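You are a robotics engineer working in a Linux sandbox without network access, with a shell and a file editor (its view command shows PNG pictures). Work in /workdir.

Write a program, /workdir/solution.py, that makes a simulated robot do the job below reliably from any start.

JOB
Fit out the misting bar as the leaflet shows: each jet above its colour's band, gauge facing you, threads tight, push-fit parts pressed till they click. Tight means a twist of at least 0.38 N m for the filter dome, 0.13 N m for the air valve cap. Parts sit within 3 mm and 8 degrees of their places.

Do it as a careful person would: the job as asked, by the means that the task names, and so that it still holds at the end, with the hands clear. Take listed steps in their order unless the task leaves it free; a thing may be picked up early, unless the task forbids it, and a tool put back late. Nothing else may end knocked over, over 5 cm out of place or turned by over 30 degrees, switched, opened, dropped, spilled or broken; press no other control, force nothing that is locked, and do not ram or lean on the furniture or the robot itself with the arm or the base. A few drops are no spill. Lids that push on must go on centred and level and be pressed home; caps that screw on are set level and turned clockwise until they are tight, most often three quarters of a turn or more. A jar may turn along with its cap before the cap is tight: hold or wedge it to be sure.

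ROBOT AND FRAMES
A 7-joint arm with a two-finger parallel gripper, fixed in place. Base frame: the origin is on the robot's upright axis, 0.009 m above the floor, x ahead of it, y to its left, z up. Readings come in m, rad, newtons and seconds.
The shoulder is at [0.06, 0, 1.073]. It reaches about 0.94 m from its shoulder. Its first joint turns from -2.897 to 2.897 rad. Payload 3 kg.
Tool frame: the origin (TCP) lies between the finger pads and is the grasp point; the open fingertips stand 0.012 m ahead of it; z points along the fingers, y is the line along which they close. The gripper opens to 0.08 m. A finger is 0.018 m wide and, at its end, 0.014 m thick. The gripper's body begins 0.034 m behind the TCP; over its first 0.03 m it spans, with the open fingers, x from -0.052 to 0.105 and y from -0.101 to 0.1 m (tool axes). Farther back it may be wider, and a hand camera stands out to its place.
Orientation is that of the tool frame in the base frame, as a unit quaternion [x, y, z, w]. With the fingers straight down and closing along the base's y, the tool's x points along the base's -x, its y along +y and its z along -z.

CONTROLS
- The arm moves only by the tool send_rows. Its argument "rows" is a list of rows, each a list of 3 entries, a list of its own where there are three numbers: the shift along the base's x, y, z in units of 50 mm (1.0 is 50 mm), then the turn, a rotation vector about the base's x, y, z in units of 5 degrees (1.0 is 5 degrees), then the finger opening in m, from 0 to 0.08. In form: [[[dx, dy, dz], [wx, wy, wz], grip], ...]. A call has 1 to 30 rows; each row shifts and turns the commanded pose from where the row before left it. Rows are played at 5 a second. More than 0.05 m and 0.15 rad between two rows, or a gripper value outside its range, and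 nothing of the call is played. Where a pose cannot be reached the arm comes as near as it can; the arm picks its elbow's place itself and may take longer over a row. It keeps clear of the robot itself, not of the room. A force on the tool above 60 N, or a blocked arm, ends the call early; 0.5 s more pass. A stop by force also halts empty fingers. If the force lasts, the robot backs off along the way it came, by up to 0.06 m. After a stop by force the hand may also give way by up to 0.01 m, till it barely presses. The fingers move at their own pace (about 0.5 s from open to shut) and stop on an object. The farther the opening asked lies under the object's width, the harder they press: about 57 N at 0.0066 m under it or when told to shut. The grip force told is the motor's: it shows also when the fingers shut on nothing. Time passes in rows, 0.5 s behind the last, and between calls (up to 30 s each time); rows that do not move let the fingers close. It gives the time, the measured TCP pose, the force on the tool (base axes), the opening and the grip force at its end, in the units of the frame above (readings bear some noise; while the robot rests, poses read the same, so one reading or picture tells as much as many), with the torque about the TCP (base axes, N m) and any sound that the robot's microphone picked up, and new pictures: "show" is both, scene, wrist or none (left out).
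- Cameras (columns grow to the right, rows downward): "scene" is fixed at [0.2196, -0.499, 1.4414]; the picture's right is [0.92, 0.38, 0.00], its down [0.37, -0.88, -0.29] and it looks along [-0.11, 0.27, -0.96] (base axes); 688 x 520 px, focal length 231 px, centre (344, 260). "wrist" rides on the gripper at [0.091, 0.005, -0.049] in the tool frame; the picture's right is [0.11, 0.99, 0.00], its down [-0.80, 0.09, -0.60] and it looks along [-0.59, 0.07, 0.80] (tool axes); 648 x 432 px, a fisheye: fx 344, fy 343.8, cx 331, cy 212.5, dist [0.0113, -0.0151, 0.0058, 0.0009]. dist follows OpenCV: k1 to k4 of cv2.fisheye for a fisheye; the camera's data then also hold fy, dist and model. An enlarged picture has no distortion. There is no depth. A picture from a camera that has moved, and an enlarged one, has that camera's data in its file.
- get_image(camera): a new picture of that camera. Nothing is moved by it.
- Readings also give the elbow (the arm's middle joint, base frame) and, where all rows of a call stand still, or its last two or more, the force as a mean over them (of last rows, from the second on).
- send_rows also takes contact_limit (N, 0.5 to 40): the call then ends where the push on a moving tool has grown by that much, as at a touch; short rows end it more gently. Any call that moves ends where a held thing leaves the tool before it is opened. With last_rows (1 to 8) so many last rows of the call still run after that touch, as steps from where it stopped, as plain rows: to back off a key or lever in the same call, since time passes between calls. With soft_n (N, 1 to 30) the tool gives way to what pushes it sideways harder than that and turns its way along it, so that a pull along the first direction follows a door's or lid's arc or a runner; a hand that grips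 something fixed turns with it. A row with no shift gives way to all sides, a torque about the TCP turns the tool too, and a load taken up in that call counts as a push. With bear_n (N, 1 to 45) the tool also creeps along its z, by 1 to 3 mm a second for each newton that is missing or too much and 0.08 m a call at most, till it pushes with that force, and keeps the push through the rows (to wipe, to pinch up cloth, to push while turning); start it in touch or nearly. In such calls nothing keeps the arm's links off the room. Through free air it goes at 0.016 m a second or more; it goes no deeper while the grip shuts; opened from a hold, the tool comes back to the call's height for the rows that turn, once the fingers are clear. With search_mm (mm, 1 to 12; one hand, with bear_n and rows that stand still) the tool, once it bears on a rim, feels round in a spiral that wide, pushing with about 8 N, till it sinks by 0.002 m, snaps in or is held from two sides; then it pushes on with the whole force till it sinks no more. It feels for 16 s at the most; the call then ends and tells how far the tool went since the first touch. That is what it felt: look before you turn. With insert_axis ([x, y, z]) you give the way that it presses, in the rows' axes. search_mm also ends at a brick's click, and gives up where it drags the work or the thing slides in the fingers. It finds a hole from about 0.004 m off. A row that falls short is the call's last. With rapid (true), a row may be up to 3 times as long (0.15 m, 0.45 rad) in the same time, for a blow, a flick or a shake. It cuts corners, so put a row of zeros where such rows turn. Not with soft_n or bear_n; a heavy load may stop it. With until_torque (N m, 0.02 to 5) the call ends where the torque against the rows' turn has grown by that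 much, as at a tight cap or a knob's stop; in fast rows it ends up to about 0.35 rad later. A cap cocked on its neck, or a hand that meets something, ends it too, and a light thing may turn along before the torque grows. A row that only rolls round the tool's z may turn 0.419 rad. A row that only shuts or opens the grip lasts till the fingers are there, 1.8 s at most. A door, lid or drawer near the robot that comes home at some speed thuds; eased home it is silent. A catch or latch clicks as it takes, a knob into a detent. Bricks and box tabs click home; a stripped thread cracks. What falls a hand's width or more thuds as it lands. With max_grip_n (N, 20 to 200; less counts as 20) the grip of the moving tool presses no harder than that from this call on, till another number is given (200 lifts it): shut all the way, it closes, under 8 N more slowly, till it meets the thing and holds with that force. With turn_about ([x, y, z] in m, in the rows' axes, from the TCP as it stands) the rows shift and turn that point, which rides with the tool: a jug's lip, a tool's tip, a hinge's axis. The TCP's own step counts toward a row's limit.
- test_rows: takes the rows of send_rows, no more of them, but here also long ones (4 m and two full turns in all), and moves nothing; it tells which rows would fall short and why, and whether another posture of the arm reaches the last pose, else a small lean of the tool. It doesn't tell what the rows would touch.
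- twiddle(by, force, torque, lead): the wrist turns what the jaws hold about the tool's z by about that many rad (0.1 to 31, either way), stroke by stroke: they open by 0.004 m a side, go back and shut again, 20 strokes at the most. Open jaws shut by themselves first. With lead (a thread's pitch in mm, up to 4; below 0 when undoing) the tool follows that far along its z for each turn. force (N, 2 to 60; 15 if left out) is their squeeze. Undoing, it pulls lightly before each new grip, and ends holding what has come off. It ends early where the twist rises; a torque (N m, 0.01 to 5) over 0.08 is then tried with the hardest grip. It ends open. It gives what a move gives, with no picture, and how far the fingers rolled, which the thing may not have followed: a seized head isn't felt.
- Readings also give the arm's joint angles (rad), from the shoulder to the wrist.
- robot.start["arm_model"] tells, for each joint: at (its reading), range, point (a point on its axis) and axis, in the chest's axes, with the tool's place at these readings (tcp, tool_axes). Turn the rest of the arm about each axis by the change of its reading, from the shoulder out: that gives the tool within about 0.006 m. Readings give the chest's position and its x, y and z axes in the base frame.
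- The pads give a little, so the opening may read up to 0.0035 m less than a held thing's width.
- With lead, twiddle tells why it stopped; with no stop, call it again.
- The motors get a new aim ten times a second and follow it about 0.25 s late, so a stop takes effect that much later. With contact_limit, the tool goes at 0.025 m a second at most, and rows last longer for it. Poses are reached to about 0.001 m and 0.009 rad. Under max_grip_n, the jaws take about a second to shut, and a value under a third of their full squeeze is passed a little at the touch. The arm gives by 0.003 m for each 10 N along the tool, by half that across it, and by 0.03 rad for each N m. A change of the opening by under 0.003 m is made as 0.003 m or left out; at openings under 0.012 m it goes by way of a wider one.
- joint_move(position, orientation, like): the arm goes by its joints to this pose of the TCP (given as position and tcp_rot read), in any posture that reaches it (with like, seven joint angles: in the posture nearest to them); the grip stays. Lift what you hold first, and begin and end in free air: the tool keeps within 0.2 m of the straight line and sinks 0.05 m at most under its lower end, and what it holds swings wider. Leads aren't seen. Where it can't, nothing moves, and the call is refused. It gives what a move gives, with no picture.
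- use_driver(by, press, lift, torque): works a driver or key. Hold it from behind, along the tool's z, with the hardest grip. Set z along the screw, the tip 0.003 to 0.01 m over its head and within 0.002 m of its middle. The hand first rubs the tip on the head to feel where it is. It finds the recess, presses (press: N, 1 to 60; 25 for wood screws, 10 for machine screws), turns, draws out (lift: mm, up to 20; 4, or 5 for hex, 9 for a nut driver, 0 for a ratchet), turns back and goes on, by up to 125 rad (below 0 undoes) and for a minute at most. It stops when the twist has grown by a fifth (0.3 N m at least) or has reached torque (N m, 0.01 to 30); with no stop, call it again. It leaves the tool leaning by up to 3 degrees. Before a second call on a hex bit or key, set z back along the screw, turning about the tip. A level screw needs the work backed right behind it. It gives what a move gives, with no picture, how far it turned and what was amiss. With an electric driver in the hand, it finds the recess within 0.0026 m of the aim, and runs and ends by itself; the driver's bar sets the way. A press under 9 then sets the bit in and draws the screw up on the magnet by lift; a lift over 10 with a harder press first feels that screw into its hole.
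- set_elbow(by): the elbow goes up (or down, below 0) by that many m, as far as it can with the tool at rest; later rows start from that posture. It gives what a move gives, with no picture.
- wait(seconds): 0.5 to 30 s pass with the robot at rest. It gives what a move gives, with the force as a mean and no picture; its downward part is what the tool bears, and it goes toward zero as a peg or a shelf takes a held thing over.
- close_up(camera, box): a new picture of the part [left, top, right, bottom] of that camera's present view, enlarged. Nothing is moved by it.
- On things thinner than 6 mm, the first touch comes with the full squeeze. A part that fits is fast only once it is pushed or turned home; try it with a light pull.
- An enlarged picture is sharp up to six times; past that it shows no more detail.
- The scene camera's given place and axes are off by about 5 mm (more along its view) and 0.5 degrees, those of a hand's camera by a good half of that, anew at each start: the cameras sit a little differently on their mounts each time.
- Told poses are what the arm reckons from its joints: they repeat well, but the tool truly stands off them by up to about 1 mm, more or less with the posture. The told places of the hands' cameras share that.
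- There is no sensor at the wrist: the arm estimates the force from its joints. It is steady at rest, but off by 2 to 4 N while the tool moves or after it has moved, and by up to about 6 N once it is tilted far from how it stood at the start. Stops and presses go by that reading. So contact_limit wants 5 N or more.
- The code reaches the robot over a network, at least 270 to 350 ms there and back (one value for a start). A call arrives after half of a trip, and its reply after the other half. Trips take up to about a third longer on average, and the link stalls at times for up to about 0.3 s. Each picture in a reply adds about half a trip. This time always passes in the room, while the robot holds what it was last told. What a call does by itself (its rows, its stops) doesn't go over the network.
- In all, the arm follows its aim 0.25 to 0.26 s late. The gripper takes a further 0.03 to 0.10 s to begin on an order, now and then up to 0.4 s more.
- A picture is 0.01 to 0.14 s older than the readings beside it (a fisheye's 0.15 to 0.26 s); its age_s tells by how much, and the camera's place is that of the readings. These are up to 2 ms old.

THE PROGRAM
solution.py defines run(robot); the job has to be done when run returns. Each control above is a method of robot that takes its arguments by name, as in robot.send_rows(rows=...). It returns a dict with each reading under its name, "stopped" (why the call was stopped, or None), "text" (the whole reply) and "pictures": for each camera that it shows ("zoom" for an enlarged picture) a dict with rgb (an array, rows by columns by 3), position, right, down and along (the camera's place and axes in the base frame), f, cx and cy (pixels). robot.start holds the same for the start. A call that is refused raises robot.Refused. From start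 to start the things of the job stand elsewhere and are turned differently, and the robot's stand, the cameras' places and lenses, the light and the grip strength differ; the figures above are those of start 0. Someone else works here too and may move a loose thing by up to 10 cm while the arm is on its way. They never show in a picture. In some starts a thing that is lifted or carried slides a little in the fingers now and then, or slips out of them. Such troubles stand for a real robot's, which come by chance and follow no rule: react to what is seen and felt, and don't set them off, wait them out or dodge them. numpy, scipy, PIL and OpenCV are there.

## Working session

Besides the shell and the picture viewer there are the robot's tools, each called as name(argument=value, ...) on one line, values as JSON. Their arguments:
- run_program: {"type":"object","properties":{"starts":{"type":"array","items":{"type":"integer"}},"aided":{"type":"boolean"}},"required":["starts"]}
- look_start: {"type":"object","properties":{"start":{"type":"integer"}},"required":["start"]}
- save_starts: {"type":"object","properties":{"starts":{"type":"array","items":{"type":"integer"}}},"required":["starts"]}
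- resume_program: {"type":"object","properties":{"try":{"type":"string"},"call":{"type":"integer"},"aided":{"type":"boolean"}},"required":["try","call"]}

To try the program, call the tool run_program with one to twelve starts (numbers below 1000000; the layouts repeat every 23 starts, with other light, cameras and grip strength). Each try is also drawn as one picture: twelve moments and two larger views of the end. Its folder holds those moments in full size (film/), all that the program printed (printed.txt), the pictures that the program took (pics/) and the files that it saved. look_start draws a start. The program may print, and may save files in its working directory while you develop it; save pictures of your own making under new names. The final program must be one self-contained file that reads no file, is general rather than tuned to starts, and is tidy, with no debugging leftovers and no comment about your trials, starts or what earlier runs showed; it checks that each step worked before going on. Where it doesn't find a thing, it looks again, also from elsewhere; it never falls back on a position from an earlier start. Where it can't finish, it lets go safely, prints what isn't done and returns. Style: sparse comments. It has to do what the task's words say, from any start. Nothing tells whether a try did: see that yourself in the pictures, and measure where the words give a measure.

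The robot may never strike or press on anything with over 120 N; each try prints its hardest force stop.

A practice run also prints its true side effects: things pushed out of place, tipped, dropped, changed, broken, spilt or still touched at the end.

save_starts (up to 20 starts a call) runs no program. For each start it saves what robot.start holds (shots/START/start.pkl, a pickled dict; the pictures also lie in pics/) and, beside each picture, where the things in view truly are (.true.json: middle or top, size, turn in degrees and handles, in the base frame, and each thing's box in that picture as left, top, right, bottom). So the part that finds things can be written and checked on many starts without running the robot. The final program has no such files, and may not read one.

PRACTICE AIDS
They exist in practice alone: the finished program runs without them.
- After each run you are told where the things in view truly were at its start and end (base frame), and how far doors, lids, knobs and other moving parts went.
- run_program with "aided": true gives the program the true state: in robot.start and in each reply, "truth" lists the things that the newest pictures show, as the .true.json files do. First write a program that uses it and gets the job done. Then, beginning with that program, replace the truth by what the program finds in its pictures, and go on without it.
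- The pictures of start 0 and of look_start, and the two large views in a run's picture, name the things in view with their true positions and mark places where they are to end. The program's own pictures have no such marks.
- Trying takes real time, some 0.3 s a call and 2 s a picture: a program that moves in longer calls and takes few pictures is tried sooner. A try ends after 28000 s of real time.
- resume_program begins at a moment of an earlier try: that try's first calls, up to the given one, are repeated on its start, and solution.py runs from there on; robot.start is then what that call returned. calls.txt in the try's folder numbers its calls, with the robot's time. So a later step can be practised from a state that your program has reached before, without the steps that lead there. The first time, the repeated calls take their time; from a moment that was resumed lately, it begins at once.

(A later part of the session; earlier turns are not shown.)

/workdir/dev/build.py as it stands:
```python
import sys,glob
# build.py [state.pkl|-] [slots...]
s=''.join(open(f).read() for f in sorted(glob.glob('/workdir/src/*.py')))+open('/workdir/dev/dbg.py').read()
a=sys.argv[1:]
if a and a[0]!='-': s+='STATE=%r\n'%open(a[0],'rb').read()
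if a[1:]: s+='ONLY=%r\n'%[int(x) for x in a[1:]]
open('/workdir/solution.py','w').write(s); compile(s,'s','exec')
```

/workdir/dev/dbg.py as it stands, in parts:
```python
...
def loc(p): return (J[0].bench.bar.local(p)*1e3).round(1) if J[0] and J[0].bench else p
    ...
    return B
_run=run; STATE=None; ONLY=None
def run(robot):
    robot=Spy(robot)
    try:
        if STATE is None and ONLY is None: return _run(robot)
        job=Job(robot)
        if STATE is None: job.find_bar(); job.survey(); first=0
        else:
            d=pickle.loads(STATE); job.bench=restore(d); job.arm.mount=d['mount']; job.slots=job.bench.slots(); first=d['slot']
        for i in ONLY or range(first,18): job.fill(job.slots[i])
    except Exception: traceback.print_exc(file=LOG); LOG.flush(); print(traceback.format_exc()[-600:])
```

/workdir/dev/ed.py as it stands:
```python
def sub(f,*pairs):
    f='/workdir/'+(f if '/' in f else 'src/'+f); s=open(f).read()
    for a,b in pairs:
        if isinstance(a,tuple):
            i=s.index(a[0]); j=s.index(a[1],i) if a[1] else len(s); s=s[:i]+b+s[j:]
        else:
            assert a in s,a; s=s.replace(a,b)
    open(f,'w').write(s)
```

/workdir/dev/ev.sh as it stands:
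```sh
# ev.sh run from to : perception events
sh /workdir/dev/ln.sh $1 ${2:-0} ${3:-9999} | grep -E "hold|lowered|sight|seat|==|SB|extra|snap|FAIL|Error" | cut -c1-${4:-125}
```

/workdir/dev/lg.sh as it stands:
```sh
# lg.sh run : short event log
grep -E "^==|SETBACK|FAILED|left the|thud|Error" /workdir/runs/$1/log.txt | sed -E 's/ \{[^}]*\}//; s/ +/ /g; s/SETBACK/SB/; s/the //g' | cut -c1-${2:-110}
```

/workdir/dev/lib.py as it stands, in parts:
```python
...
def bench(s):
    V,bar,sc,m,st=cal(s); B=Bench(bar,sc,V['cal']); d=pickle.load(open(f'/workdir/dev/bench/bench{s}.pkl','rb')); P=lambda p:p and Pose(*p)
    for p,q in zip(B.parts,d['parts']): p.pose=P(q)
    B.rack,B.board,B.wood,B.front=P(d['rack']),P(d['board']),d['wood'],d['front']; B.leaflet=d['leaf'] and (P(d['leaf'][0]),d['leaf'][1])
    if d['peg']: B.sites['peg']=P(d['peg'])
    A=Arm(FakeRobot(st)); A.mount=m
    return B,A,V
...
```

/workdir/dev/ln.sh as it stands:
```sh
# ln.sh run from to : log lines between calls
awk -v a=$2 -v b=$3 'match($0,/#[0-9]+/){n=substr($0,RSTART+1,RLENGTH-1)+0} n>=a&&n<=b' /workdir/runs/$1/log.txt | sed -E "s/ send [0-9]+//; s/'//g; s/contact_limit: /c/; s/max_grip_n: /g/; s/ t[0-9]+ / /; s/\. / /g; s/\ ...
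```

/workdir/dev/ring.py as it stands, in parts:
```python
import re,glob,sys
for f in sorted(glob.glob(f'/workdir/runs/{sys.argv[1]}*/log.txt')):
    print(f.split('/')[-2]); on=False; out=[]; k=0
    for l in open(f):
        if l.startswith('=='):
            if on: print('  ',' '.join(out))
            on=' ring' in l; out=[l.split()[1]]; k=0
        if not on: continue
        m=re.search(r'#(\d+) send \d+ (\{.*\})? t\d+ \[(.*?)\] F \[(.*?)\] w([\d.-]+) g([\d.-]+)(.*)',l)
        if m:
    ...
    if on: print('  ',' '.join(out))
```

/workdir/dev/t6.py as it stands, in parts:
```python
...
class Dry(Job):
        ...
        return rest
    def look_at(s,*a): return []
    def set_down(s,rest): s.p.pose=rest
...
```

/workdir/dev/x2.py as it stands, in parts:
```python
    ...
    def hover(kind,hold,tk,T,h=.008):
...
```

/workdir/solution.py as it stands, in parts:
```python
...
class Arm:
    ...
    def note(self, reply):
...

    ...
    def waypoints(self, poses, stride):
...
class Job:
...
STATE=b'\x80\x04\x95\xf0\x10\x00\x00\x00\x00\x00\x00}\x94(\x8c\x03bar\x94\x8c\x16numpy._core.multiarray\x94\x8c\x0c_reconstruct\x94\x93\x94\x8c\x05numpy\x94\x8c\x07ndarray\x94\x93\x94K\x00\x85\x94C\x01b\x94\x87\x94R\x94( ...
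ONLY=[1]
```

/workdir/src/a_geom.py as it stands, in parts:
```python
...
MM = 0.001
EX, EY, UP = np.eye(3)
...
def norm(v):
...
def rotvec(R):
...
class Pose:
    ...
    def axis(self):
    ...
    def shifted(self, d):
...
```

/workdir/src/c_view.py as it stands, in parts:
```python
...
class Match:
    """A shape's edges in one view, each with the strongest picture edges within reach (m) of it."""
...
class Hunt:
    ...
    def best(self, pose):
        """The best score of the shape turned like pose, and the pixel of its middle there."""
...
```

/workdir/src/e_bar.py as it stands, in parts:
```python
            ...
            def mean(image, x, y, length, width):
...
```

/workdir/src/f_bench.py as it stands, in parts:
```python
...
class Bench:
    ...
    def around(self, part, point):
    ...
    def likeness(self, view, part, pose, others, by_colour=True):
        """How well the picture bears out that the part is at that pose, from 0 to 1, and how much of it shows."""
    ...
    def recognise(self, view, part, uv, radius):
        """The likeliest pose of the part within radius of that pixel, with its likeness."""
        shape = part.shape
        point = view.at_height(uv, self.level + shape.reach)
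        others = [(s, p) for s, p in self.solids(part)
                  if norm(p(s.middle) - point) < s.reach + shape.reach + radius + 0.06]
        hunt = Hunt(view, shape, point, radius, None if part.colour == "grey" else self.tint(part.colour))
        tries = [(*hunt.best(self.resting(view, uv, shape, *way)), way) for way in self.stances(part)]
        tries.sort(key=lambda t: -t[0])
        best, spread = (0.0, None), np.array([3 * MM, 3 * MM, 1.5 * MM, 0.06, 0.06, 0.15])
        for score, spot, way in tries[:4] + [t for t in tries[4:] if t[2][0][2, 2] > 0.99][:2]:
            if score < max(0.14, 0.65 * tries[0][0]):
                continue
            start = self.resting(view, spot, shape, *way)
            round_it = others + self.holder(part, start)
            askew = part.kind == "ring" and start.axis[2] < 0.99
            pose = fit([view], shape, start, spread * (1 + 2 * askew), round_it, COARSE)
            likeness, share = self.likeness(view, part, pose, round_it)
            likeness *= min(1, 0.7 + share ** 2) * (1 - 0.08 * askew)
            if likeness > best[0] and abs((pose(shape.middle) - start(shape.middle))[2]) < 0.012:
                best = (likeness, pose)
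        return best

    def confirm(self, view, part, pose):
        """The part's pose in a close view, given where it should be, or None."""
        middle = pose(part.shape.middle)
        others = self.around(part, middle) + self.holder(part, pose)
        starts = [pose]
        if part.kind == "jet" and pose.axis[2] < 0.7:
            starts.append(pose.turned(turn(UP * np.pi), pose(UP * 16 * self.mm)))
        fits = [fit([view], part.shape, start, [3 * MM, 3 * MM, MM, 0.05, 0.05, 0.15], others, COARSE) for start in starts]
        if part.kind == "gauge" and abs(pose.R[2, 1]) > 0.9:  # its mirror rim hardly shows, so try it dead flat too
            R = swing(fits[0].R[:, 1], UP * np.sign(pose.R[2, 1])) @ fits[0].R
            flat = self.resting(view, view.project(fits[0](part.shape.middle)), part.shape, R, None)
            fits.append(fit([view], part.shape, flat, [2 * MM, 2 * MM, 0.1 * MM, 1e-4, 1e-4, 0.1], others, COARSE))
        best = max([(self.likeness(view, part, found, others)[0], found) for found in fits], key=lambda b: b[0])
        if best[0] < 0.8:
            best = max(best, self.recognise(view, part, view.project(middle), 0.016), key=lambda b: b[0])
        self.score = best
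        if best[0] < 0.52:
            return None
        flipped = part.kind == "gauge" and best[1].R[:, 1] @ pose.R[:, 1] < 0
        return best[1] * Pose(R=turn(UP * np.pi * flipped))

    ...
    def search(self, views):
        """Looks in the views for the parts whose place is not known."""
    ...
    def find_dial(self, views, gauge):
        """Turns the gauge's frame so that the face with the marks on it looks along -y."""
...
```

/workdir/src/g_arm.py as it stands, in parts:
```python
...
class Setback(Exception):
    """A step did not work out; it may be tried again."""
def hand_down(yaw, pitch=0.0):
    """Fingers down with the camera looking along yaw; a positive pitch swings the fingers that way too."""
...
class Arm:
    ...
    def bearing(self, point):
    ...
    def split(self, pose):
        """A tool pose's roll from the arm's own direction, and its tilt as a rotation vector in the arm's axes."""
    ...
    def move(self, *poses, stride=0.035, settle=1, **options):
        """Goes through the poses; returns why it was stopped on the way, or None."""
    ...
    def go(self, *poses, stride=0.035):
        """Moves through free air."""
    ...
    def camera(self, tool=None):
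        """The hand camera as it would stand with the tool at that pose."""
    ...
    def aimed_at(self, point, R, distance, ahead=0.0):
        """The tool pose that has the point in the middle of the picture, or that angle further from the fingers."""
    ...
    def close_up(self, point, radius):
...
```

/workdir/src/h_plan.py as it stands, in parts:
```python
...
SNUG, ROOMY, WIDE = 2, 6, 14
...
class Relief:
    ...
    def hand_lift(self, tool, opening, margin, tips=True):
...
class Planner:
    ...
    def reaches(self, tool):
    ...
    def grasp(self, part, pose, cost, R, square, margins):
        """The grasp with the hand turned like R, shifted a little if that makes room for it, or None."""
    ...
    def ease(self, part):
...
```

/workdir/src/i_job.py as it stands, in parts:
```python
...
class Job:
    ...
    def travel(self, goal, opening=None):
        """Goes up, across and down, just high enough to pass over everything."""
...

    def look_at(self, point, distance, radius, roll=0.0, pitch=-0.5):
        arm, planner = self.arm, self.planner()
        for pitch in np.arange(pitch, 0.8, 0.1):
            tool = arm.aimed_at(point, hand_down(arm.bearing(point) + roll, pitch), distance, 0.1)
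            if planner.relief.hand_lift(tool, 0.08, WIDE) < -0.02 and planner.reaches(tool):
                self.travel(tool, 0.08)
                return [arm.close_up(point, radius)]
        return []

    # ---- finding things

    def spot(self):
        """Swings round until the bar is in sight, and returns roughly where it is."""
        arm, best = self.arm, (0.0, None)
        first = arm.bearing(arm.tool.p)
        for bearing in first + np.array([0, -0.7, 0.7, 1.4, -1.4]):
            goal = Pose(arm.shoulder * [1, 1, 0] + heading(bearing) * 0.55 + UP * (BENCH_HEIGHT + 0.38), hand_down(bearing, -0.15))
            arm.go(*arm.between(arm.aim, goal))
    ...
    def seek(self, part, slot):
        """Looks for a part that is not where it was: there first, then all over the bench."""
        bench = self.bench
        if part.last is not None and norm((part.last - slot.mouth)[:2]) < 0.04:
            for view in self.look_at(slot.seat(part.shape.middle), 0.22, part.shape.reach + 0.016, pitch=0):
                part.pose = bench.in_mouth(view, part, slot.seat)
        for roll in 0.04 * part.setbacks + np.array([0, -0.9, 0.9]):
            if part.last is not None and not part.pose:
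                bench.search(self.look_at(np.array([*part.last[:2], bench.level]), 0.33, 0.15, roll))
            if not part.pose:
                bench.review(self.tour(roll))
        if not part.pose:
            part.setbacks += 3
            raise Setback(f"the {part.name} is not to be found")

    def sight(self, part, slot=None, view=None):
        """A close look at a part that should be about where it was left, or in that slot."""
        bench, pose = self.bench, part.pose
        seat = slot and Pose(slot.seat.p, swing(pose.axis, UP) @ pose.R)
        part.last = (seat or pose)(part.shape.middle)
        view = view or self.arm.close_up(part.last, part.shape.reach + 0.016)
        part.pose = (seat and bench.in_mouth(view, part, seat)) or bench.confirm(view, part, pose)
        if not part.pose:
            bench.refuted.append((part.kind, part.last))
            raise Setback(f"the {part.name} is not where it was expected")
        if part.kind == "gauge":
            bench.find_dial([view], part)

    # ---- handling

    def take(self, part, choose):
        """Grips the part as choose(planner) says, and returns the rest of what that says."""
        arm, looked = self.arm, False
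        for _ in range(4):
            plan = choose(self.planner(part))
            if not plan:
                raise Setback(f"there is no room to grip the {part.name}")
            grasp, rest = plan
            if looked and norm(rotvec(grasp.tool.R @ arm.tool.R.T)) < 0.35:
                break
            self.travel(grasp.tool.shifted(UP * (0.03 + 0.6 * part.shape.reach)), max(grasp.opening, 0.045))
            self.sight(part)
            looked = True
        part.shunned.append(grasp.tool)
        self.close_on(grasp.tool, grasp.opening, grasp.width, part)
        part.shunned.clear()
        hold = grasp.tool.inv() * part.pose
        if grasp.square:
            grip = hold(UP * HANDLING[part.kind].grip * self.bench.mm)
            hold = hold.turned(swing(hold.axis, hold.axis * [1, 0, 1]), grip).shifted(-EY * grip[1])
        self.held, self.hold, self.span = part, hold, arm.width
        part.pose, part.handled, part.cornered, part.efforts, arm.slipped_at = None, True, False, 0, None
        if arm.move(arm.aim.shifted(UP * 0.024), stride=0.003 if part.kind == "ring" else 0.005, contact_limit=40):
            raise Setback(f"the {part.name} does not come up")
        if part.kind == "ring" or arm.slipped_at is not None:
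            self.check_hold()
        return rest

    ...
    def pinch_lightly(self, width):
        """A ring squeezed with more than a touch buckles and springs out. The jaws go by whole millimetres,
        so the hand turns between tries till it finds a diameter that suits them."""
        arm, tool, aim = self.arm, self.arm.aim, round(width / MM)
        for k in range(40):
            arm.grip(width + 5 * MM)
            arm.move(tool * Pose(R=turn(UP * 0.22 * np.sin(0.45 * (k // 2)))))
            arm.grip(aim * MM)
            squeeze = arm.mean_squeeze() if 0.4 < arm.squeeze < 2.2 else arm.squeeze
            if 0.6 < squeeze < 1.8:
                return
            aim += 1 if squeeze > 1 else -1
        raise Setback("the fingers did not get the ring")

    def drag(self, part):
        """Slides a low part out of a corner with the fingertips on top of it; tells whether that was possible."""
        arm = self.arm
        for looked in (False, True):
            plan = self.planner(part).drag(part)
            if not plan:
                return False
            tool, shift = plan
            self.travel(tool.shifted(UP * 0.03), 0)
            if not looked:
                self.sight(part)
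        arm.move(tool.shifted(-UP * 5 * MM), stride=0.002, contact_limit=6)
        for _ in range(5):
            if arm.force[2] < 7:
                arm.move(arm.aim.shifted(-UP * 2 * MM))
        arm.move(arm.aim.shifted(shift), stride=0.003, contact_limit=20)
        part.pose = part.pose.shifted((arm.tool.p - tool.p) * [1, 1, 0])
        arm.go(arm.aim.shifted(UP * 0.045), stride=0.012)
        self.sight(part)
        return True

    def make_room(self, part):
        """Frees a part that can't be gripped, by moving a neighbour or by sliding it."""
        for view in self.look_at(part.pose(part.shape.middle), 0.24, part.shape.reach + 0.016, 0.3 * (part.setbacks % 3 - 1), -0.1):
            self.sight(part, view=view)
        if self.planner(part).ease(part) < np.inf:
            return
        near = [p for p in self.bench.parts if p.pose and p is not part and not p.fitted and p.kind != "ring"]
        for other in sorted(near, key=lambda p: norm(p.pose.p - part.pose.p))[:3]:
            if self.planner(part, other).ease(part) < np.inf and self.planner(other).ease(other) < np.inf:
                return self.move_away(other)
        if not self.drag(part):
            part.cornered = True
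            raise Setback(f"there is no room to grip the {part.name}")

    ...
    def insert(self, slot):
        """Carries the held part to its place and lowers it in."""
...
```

View /tmp/m.png

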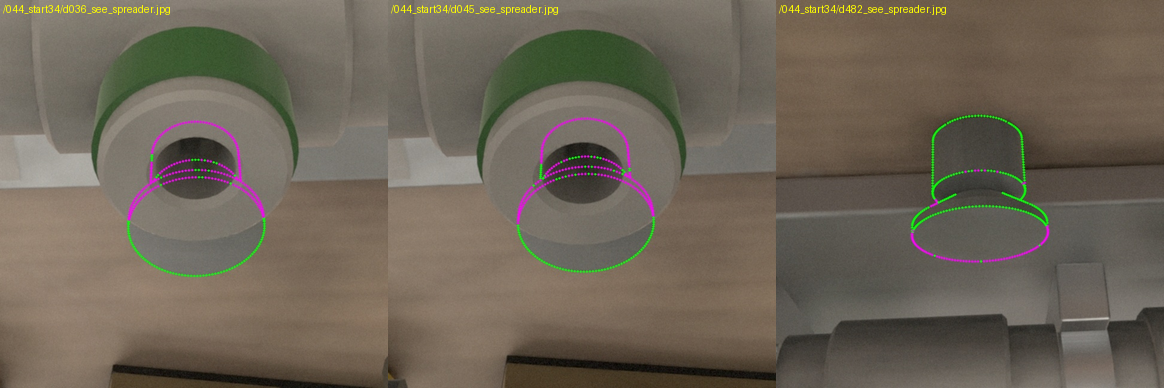

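```bash
cd /workdir; python - <<'E'
import sys; sys.path.insert(0,'/workdir/dev')
from ed import sub
sub('f_bench.py',
("""        best = max([(self.likeness(view, part, found, others)[0], found) for found in fits], key=lambda b: b[0])
        if best[0] < 0.8:""","""        best = max([(self.likeness(view, part, found, others, part.kind != "spreader")[0], found) for found in fits],
                   key=lambda b: b[0])
        if best[0] < 0.8:"""))
sub('i_job.py',
(("    def look_at(","    # ---- finding things"),'''    def viewpoint(self, point, distance, roll, pitch):
        arm, planner = self.arm, self.planner()
        tools = (arm.aimed_at(point, hand_down(arm.bearing(point) + roll, pitch), distance, 0.1)
                 for pitch in np.arange(pitch, 0.8, 0.1))
        return next((tool for tool in tools if planner.relief.hand_lift(tool, 0.08, WIDE) < -0.02 and planner.reaches(tool)), None)

    def look_at(self, point, distance, radius, roll=0.0, pitch=-0.5):
        tool = self.viewpoint(point, distance, roll, pitch)
        if not tool:
            return []
        self.travel(tool, 0.08)
        return [self.arm.close_up(point, radius)]

    def share_seen(self, part, tool):
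        return Match(self.arm.camera(tool), part.shape, part.pose, MM, self.bench.around(part, part.pose.p)).share

'''),
("""            part.setbacks += 3
            raise Setback(f"the {part.name} is not to be found")
""","""            part.setbacks += 3
            bench.refuted.clear()
            raise Setback(f"the {part.name} is not to be found")
"""),
("""            bench.find_dial([view], part)

""",'''            bench.find_dial([view], part)

    def inspect(self, part):
        """Goes to where the part shows well, and takes a close look."""
        middle, first = part.pose(part.shape.middle), 0.3 * (part.setbacks % 3 - 1)
        tools = [tool for roll in (0, 0.9, -0.9, 2.2, 3.1) if (tool := self.viewpoint(middle, 0.24, first + roll, -0.1))]
        if tools:
            self.travel(max(tools, key=lambda tool: min(self.share_seen(part, tool), 0.8)), 0.08)
            self.sight(part)

'''),
(("            if looked and norm(rotvec(grasp.tool.R","            looked = True"),'''            hover = grasp.tool.shifted(UP * (0.03 + 0.6 * part.shape.reach))
            if looked and norm(rotvec(hover.R @ arm.tool.R.T)) < 0.35 and norm(hover.p - arm.tool.p) < 0.025:
                break
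            if looked or self.share_seen(part, hover) > 0.45:
                self.travel(hover, max(grasp.opening, 0.045))
                if self.share_seen(part, hover) > 0.45:
                    self.sight(part)
            else:
                self.inspect(part)
'''),
(("        for looked in (False, True):","        arm.move(tool.shifted(-UP * 5 * MM)"),'''        self.inspect(part)
        plan = self.planner(part).drag(part)
        if not plan:
            return False
        tool, shift = plan
        self.travel(tool.shifted(UP * 0.03), 0)
'''),
("""        arm.go(arm.aim.shifted(UP * 0.045), stride=0.012)
        self.sight(part)
""","""        arm.go(arm.aim.shifted(UP * 0.045), stride=0.012)
        self.inspect(part)
"""),
(("        for view in self.look_at(part.pose(part.shape.middle), 0.24","        if self.planner(part).ease(part) < np.inf:"),"        self.inspect(part)\n"))
E
python dev/ring.py 044_start24; python dev/ring.py 044_start67;  sh dev/ev.sh 044_start54 | grep -i -A1 "gauge" | cut -c1-120 | head -30; sh dev/ln.sh 044_start67 | grep -B8 -A2 "orange jet has" | cut -c1-120
```

```text
044_start24
   #54 z29.4: n4 51.1/0.0 51.1/0.2 50.4/1.7 | up 52.6:49.9/0.0 H0.00 d[0, 0, 0] r[0, 0]
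   #74 z28.2: n4 51.1/0.0 51.1/0.1 50.4/1.8 | up 52.2:49.9/0.0 H0.00 d[0, 0, 0] r[0, 0]
   #96 z29.3: n4 51.1/0.1 51.1/0.1 50.4/1.1 | up 53.1:50.1/0.6 H0.97 d[0, 0, 6] r[0, 0] H0.96 d[0, 0, 0] r[0, 0] SEAT 0.99[-0.1 -0.1 -0.6]
044_start67
   #70 z27.8: n13 49.6/0.0 49.3/3.6 49.6/1.0 | up 52.2:49.3/0.1 H0.01 d[0, 0, 0] r[0, 0]
   #108 z28.3: n13 49.6/0.1 49.3/3.6 49.6/1.3 | up 52.1:49.6/1.4 H0.95 d[1, 0, 0] r[0, 0] H0.94 d[0, 0, 0] r[0, 0] SEAT 0.99[-0.2  0.  -0.8]
== #275 slot 5 gauge [ 562.2 -301.5 0.2] tilt 7.2 az 88
 sight#278 gauge 0.68 [ 541.8 -301.9 -0.2] tilt 0.5 az 150 moved [-20.4 -0.4 -0.4]
SB advance fingers did not get gauge
== #284 slot 5 gauge [ 541.8 -301.9 -0.2] tilt 0.5 az 150
SB sight gauge is not where it was expected
 sight#286 gauge 0.44 [ 553.4 -303.2 0.4] tilt 2.9 az -94 moved [11.6 -1.3 0.6]
== #289 slot 5 gauge None
 sight#309 gauge 0.67 [ 544.2 -301.8 0.9] tilt 0.9 az -164 moved [-21.8 0 0.7]
SB sight gauge is not where it was expected
 sight#311 gauge 0.42 [ 556.1 -303.3 0.1] tilt 3.2 az -90 moved [11.9 -1.5 -0.8]
== #330 slot 5 gauge [-133.9 -280 9.9] tilt 89.9 az 4
 sight#333 gauge 1.13 [-134.5 -279.6 11.7] tilt 90.0 az 4 moved [-0.6 0.4 1.8]
 hold#340 gauge 1.12 d [-0.71 -0.03 -0.45] rot [-0.18 0.05 -0.36] grip [-0.01 -0.03 6.44]
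 lowered#343: calls 1 tool-lowest [-0.7 -0.5 -0.1] allowed 1.0 lean 45
 seat#346 gauge 1.09 [-69.8 0.2 50.4] tilt 0.3 az -13 moved [-0.2 0.2 1.2]
== #346 slot 5 gauge [-69.8 0.2 50.4] tilt 0.3 az -13
 sight#349 gauge 1.08 [-69.3 1.3 50.6] tilt 1.6 az -82 moved [0.5 1.1 0.2]
 hold#355 gauge 1.16 d [ 0.64 -0.03 -0.02] rot [-0.01 1.8 -0.1 ] grip [ 3.22 -0.03 20.39]
 lowered#358: calls 1 tool-lowest [0.1 0.4 0.1] allowed 1.0 lean 10
--
 seat#367 gauge 0.98 [-70.2 0.3 49.6] tilt 1.0 az -4 moved [-0.6 0.3 0.4]
== #369 slot 6 riser [ 137 -164.8 5.1] tilt 0.6 az -27
```

```bash
cd /workdir; cat > dev/ring2.py <<'E'
import re,glob,sys,numpy as np
out=[]
for f in sorted(sum([glob.glob(f'/workdir/runs/{r}*/log.txt') for r in sys.argv[1:]],[])):
    L=open(f).read().split('\n'); 
    for i,l in enumerate(L):
        if ' wait ' in l and ' wait ' not in L[i+1] and 'max_grip' not in L[i+1]:
            g=[float(re.search(r' g([\d.]+)',x)[1]) for x in L[i-3:i+1]]
            z=float(re.search(r't\d+ \[(.*?)\]',l)[1].split()[2])
            h=next(x for x in L[i:] if 'hold#' in x); m=re.search(r'ring ([\d.]+) d \[(.*?)\]',h)
            n=0
            while 'contact_limit' not in L[i-n]: n+=1
            out.append((np.mean(g[1:]),f.split('/')[-2][:3]+f.split('start')[1][:2],round(z),'LOST' if float(m[1])<.3 else round(float(m[2].split()[2])),n))
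for o in sorted(out): print('%.2f:%s:z%s:%s:n%d'%o,end='  ')
E
python dev/ring2.py 035 036 037 038 044
```

```text
Traceback (most recent call last):
  File "/workdir/dev/ring2.py", line 9, in <module>
    h=next(x for x in L[i:] if 'hold#' in x); m=re.search(r'ring ([\d.]+) d \[(.*?)\]',h)
StopIteration
```

```bash
cd /workdir; sed -i "s/h=next(x for x in L\[i:\] if 'hold#' in x);/h=next((x for x in L[i:] if 'hold#' in x),'ring 0.0 d [0 0 0]');/" dev/ring2.py; python dev/ring2.py 035 036 037 038 044
```

```text
0.00:03511:z50:LOST:n19  0.03:03516:z51:3:n41  0.03:03516:z55:3:n23  0.50:03515:z38:0:n82  0.63:0356/:z49:1:n25  0.63:03516:z39:3:n37  0.67:0351/:z29:0:n33  0.67:03831:z32:1:n83  0.70:03828:z31:0:n47  0.70:0356/:z28:1:n17  0.70:0356/:z37:1:n21  0.70:03830:z28:-1:n46  0.73:03510:z28:1:n27  0.73:03825:z29:1:n15  0.73:04453:z73:LOST:n23  0.77:03844:z29:1:n25  0.77:04453:z73:LOST:n63  0.80:03510:z37:1:n31  0.80:03515:z30:0:n78  0.80:03823:z31:0:n5  0.80:03840:z30:0:n13  0.80:03845:z29:0:n25  0.80:03510:z49:1:n35  0.83:03516:z30:3:n33  0.83:03826:z29:0:n26  0.83:03835:z28:1:n75  0.83:03836:z29:1:n5  0.87:04438:z30:1:n31  0.93:04453:z29:0:n29  0.93:04467:z28:0:n35  0.97:0351/:z49:0:n41  0.97:03515:z51:0:n86  0.97:04443:z29:1:n5  0.97:04467:z28:LOST:n29  1.00:04441:z28:0:n17  1.07:0351/:z38:0:n37  1.07:04454:z31:0:n11  1.10:03511:z28:LOST:n11  1.13:03516:z34:3:n5  1.17:03511:z38:LOST:n15  1.17:04442:z28:1:n17  1.27:03516:z42:3:n9  1.27:0359/:z50:3:n37  1.30:04429:z28:2:n13  1.30:04463:z30:0:n9  1.33:0359/:z39:3:n33  1.40:03516:z43:3:n19  1.40:03516:z54:3:n13  1.47:04424:z28:LOST:n11  1.53:0359/:z30:3:n29  1.53:04434:z29:6:n27  1.57:03514:z49:2:n31  1.57:04459:z29:2:n23  1.60:03514:z38:2:n27  1.63:04424:z28:LOST:n11  1.63:03827:z28:2:n13  1.67:03514:z29:2:n23  1.70:03516:z34:3:n15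  1.77:04424:z29:6:n11  
```

```bash
cd /workdir; python - <<'E'
import sys; sys.path.insert(0,'/workdir/dev')
from ed import sub
sub('i_job.py',("if 0.4 < arm.squeeze < 2.2 else","if 0.25 < arm.squeeze < 2 else"),
("if 0.6 < squeeze < 1.8:","if 0.55 - 0.006 * k < squeeze < 1 + 0.02 * k:"))
sub('f_bench.py',("* (1 - 0.08 * askew)","* (1 - 0.08 * askew - 0.25 * (part.kind == \"gauge\" and start.axis[2] > 0.9))"))
E
sh dev/ln.sh 044_start67 0 999 | grep -B9 -A1 "orange jet has" | cut -c1-120; sh dev/ev.sh 044_start53 0 70
```

```text
== #394 slot 11 orange jet [ 397.6 -133.5 8.1] tilt 90.0 az 121
 #395 [ 388.9 -118.1 55 ] F [ 1 -1 1] w45.1 g0.1 
 sight#396 orange jet 0.99 [ 407.7 -128.5 7.8] tilt 90.0 az 122 moved [10.1 5 -0.3]
 #397 [ 398.9 -112.9 42.7] F [ 1 -1 1] w32.0 g0.0 
 #398 {c9} [ 399 -112.6 15.9] F [2 0 1] w32.0 g0.0 
 #399 {g200} [ 399 -112.6 16 ] F [2 0 1] w14.4 g55.3 
 #400 {c40} [ 398.8 -112.8 39.7] F [ 1 -0 1] w14.4 g54.7 
 #401 [ 398.9 -112.2 98.4] F [1 0 1] w0.0 g42.0 stopped in row 4: held thing left tool 
 #402 [ 62.1 -8 142.1] F [-1 -1 1] w0.0 g42.6 
SB check_hold orange jet has slipped out of fingers
 #403 [ 62.1 -8 142.2] F [-1 -1 1] w0.0 g42.2 
 sight#35 red jet 0.98 [175.8 -22.4 16.1] tilt 89.8 az -35 moved [ 0.1 -0.1 0.2]
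 sight#43 red jet 0.94 [177.2 -26 16.1] tilt 89.8 az -34 moved [0 0.4 0 ]
 sight#45 red jet 0.89 [177.2 -25.6 15.7] tilt 89.5 az -34 moved [ 0 0.4 -0.4]
 sight#50 red jet 0.94 [177.3 -26.1 15.9] tilt 89.9 az -34 moved [ 0.1 -0.5 0.2]
 sight#58 red jet 0.94 [183.3 -28.7 15.4] tilt 89.7 az -34 moved [ 0.5 -0.6 -0.5]
 sight#60 red jet 0.97 [183 -29 16.2] tilt 90.5 az -34 moved [-0.3 -0.3 0.8]
 hold#67 red jet 0.98 d [-1.06 1.83 -0.84] rot [-0.45 -3.89 2.9 ] grip [-6.54 0.87 9.28]
== #70 slot 0 float [ 3.5 -131 -0.4] tilt 1.0 az -123
```

```bash
cd /workdir; for f in runs/0{21,22,23,35,36,37,38,44}_*/log.txt; do awk -v f=$f '/^==/{s=$5" "$6} /left the tool/{ if ($0 ~ / w-?[0-3]\.[0-9] /) print substr(f,6,11), s, $0}' $f; done 2>/dev/null | sed -E 's/ +/ /g; s/F \[[^]]*\]//; s/stopped in//; s/: the held.*//' | cut -c1-110; grep -h "hold#" runs/0{35,38,44}_*/log.txt | python -c "
import sys,re,numpy as np
for l in sys.stdin:
    m=re.search(r'hold#\d+ (.*?) ([\d.]+) d \[(.*?)\] rot \[(.*?)\]',l); d=np.array(m[3].split(),float); r=np.array(m[4].split(),float)
    if m[1]!='ring' and (np.linalg.norm(d)>2.5 or np.linalg.norm(r)>8): print(m[1],m[2],d.round(),r.round(),end='; ')
"
```

```text
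023_start7/ blue jet #529 send 30 t1321 [ 45.1 -50.4 161.4]  w0.0 g44.7  row 28
023_start8/ float [379.1 #40 send 20 t92 [378.8 -47.6 140.8]  w0.0 g0.1  row 6
035_start1/ dome [-129.9 #366 send 30 t786 [-127.4 -5.6 175.1]  w0.0 g41.3  row 5
035_start15 blue jet #342 send 30 t838 [ -26.1 -147.5 122.5]  w0.0 g25.6  row 30
044_start67 orange jet #401 send 30 t953 [ 398.9 -112.2 98.4]  w0.0 g42.0  row 4
cartridge 0.92 [ 1. -0. 12.] [-0.  2.  0.]; cartridge 0.91 [-0. -0. 10.] [-0.  1.  0.]; float 1.00 [-0. -0.  2.] [ 0.  1. -0.]; orange jet 0.69 [-10.   0.  -3.] [ 0. -8. -0.]; orange jet 0.65 [-10.  -0.  -4.] [ 0. -7. -0.]; spreader 0.67 [ 1. -0.  5.] [-0. -5.  0.]; spreader 0.85 [ 3. -0. -1.] [-0. -2.  0.]; dome 0.93 [-2.  0.  2.] [-1.  3.  0.]; red jet 0.97 [-1.  2. -1.] [-0. -4.  3.]; gauge 0.84 [1. 0. 8.] [ 4.  7. -2.]; gauge 0.95 [-3. -0.  3.] [4. 4. 3.]; gauge 0.89 [ 1.  0. -1.] [ -0. -21.  -0.]; gauge 0.96 [ 3. -0. -3.] [ 0. -2.  0.]; 
```

```bash
cd /workdir; python - <<'E'
import sys; sys.path.insert(0,'/workdir/dev')
from ed import sub
sub('dev/dbg.py',("_run=run; STATE=None; ONLY=None\n","""_run=run; STATE=None; ONLY=None; FAULTS=0; RNG=[None]
_go=Arm.go
def go(s,*poses,stride=0.035):
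    part=J[0].held
    if FAULTS and part and len(poses)>4 and not hasattr(part,'dropped'):
        RNG[0]=RNG[0] or np.random.default_rng(int(abs(s.rest).sum()*1e6+J[0].bench.white.sum()*100))
        if RNG[0].random()<FAULTS:
            part.dropped=1; W=s.waypoints(poses,stride); i=RNG[0].integers(min(3,len(W)-4),len(W)-3); keep=s.opening
            rows=[]; W=[s.aim]+W[:i+4]
            for k,(a,b) in enumerate(zip(W,W[1:])): rows.append([((b.p-a.p)/.05).tolist(),(np.degrees(rotvec(b.R@a.R.T))/5).tolist(),keep if k<i else min(s.width+.008,.08)])
            if rows[:-20]:
                for k in range(0,len(rows)-20,30): s.robot.send_rows(rows=rows[:-20][k:k+30])
            r=s.note(s.robot.send_rows(rows=rows[-20:])); s.aim=s.tool; s.move(s.aim); s.slipped_at=W[min(i+2,len(W)-1)].p
            L('DROPPED #%d'%NP[0],part.name,loc(s.slipped_at)); j=int(np.argmin([norm(p.p-s.tool.p) for p in poses])); poses=poses[j:]
    return _go(s,*poses,stride=stride)
Arm.go=go
"""),
("        job=Job(robot)\n","        job=Job(robot)\n        if FAULTS: globals()['print']=lambda *a,**k: __import__('builtins').print(*a,**k) if k or str(a[0])[:6] in('FAILED','Traceb') or len(str(a[0]))>200 else None\n"))
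sub('dev/build.py',("open('/workdir/solution.py','w')","import os\nif os.environ.get('FAULTS'): s+='FAULTS=%s; ONLY=ONLY or (None if STATE else list(range(18)))\\n'%os.environ['FAULTS']\nopen('/workdir/solution.py','w')"))
E
sed -i 's/"^==|SETBACK/"^==|DROPPED|SETBACK/' dev/lg.sh; FAULTS=0.3 python dev/build.py -; tail -2 solution.py; cd dev; sed -i 's/    def look_at(s,\*a): return \[\]/    def inspect(s,*a): pass/' t6.py; python t6.py 11
```

```text
    except Exception: traceback.print_exc(file=LOG); LOG.flush(); print(traceback.format_exc()[-600:])
FAULTS=0.3; ONLY=ONLY or (None if STATE else list(range(18)))
11 10s @0spr:D0.4 jet:2.9
```

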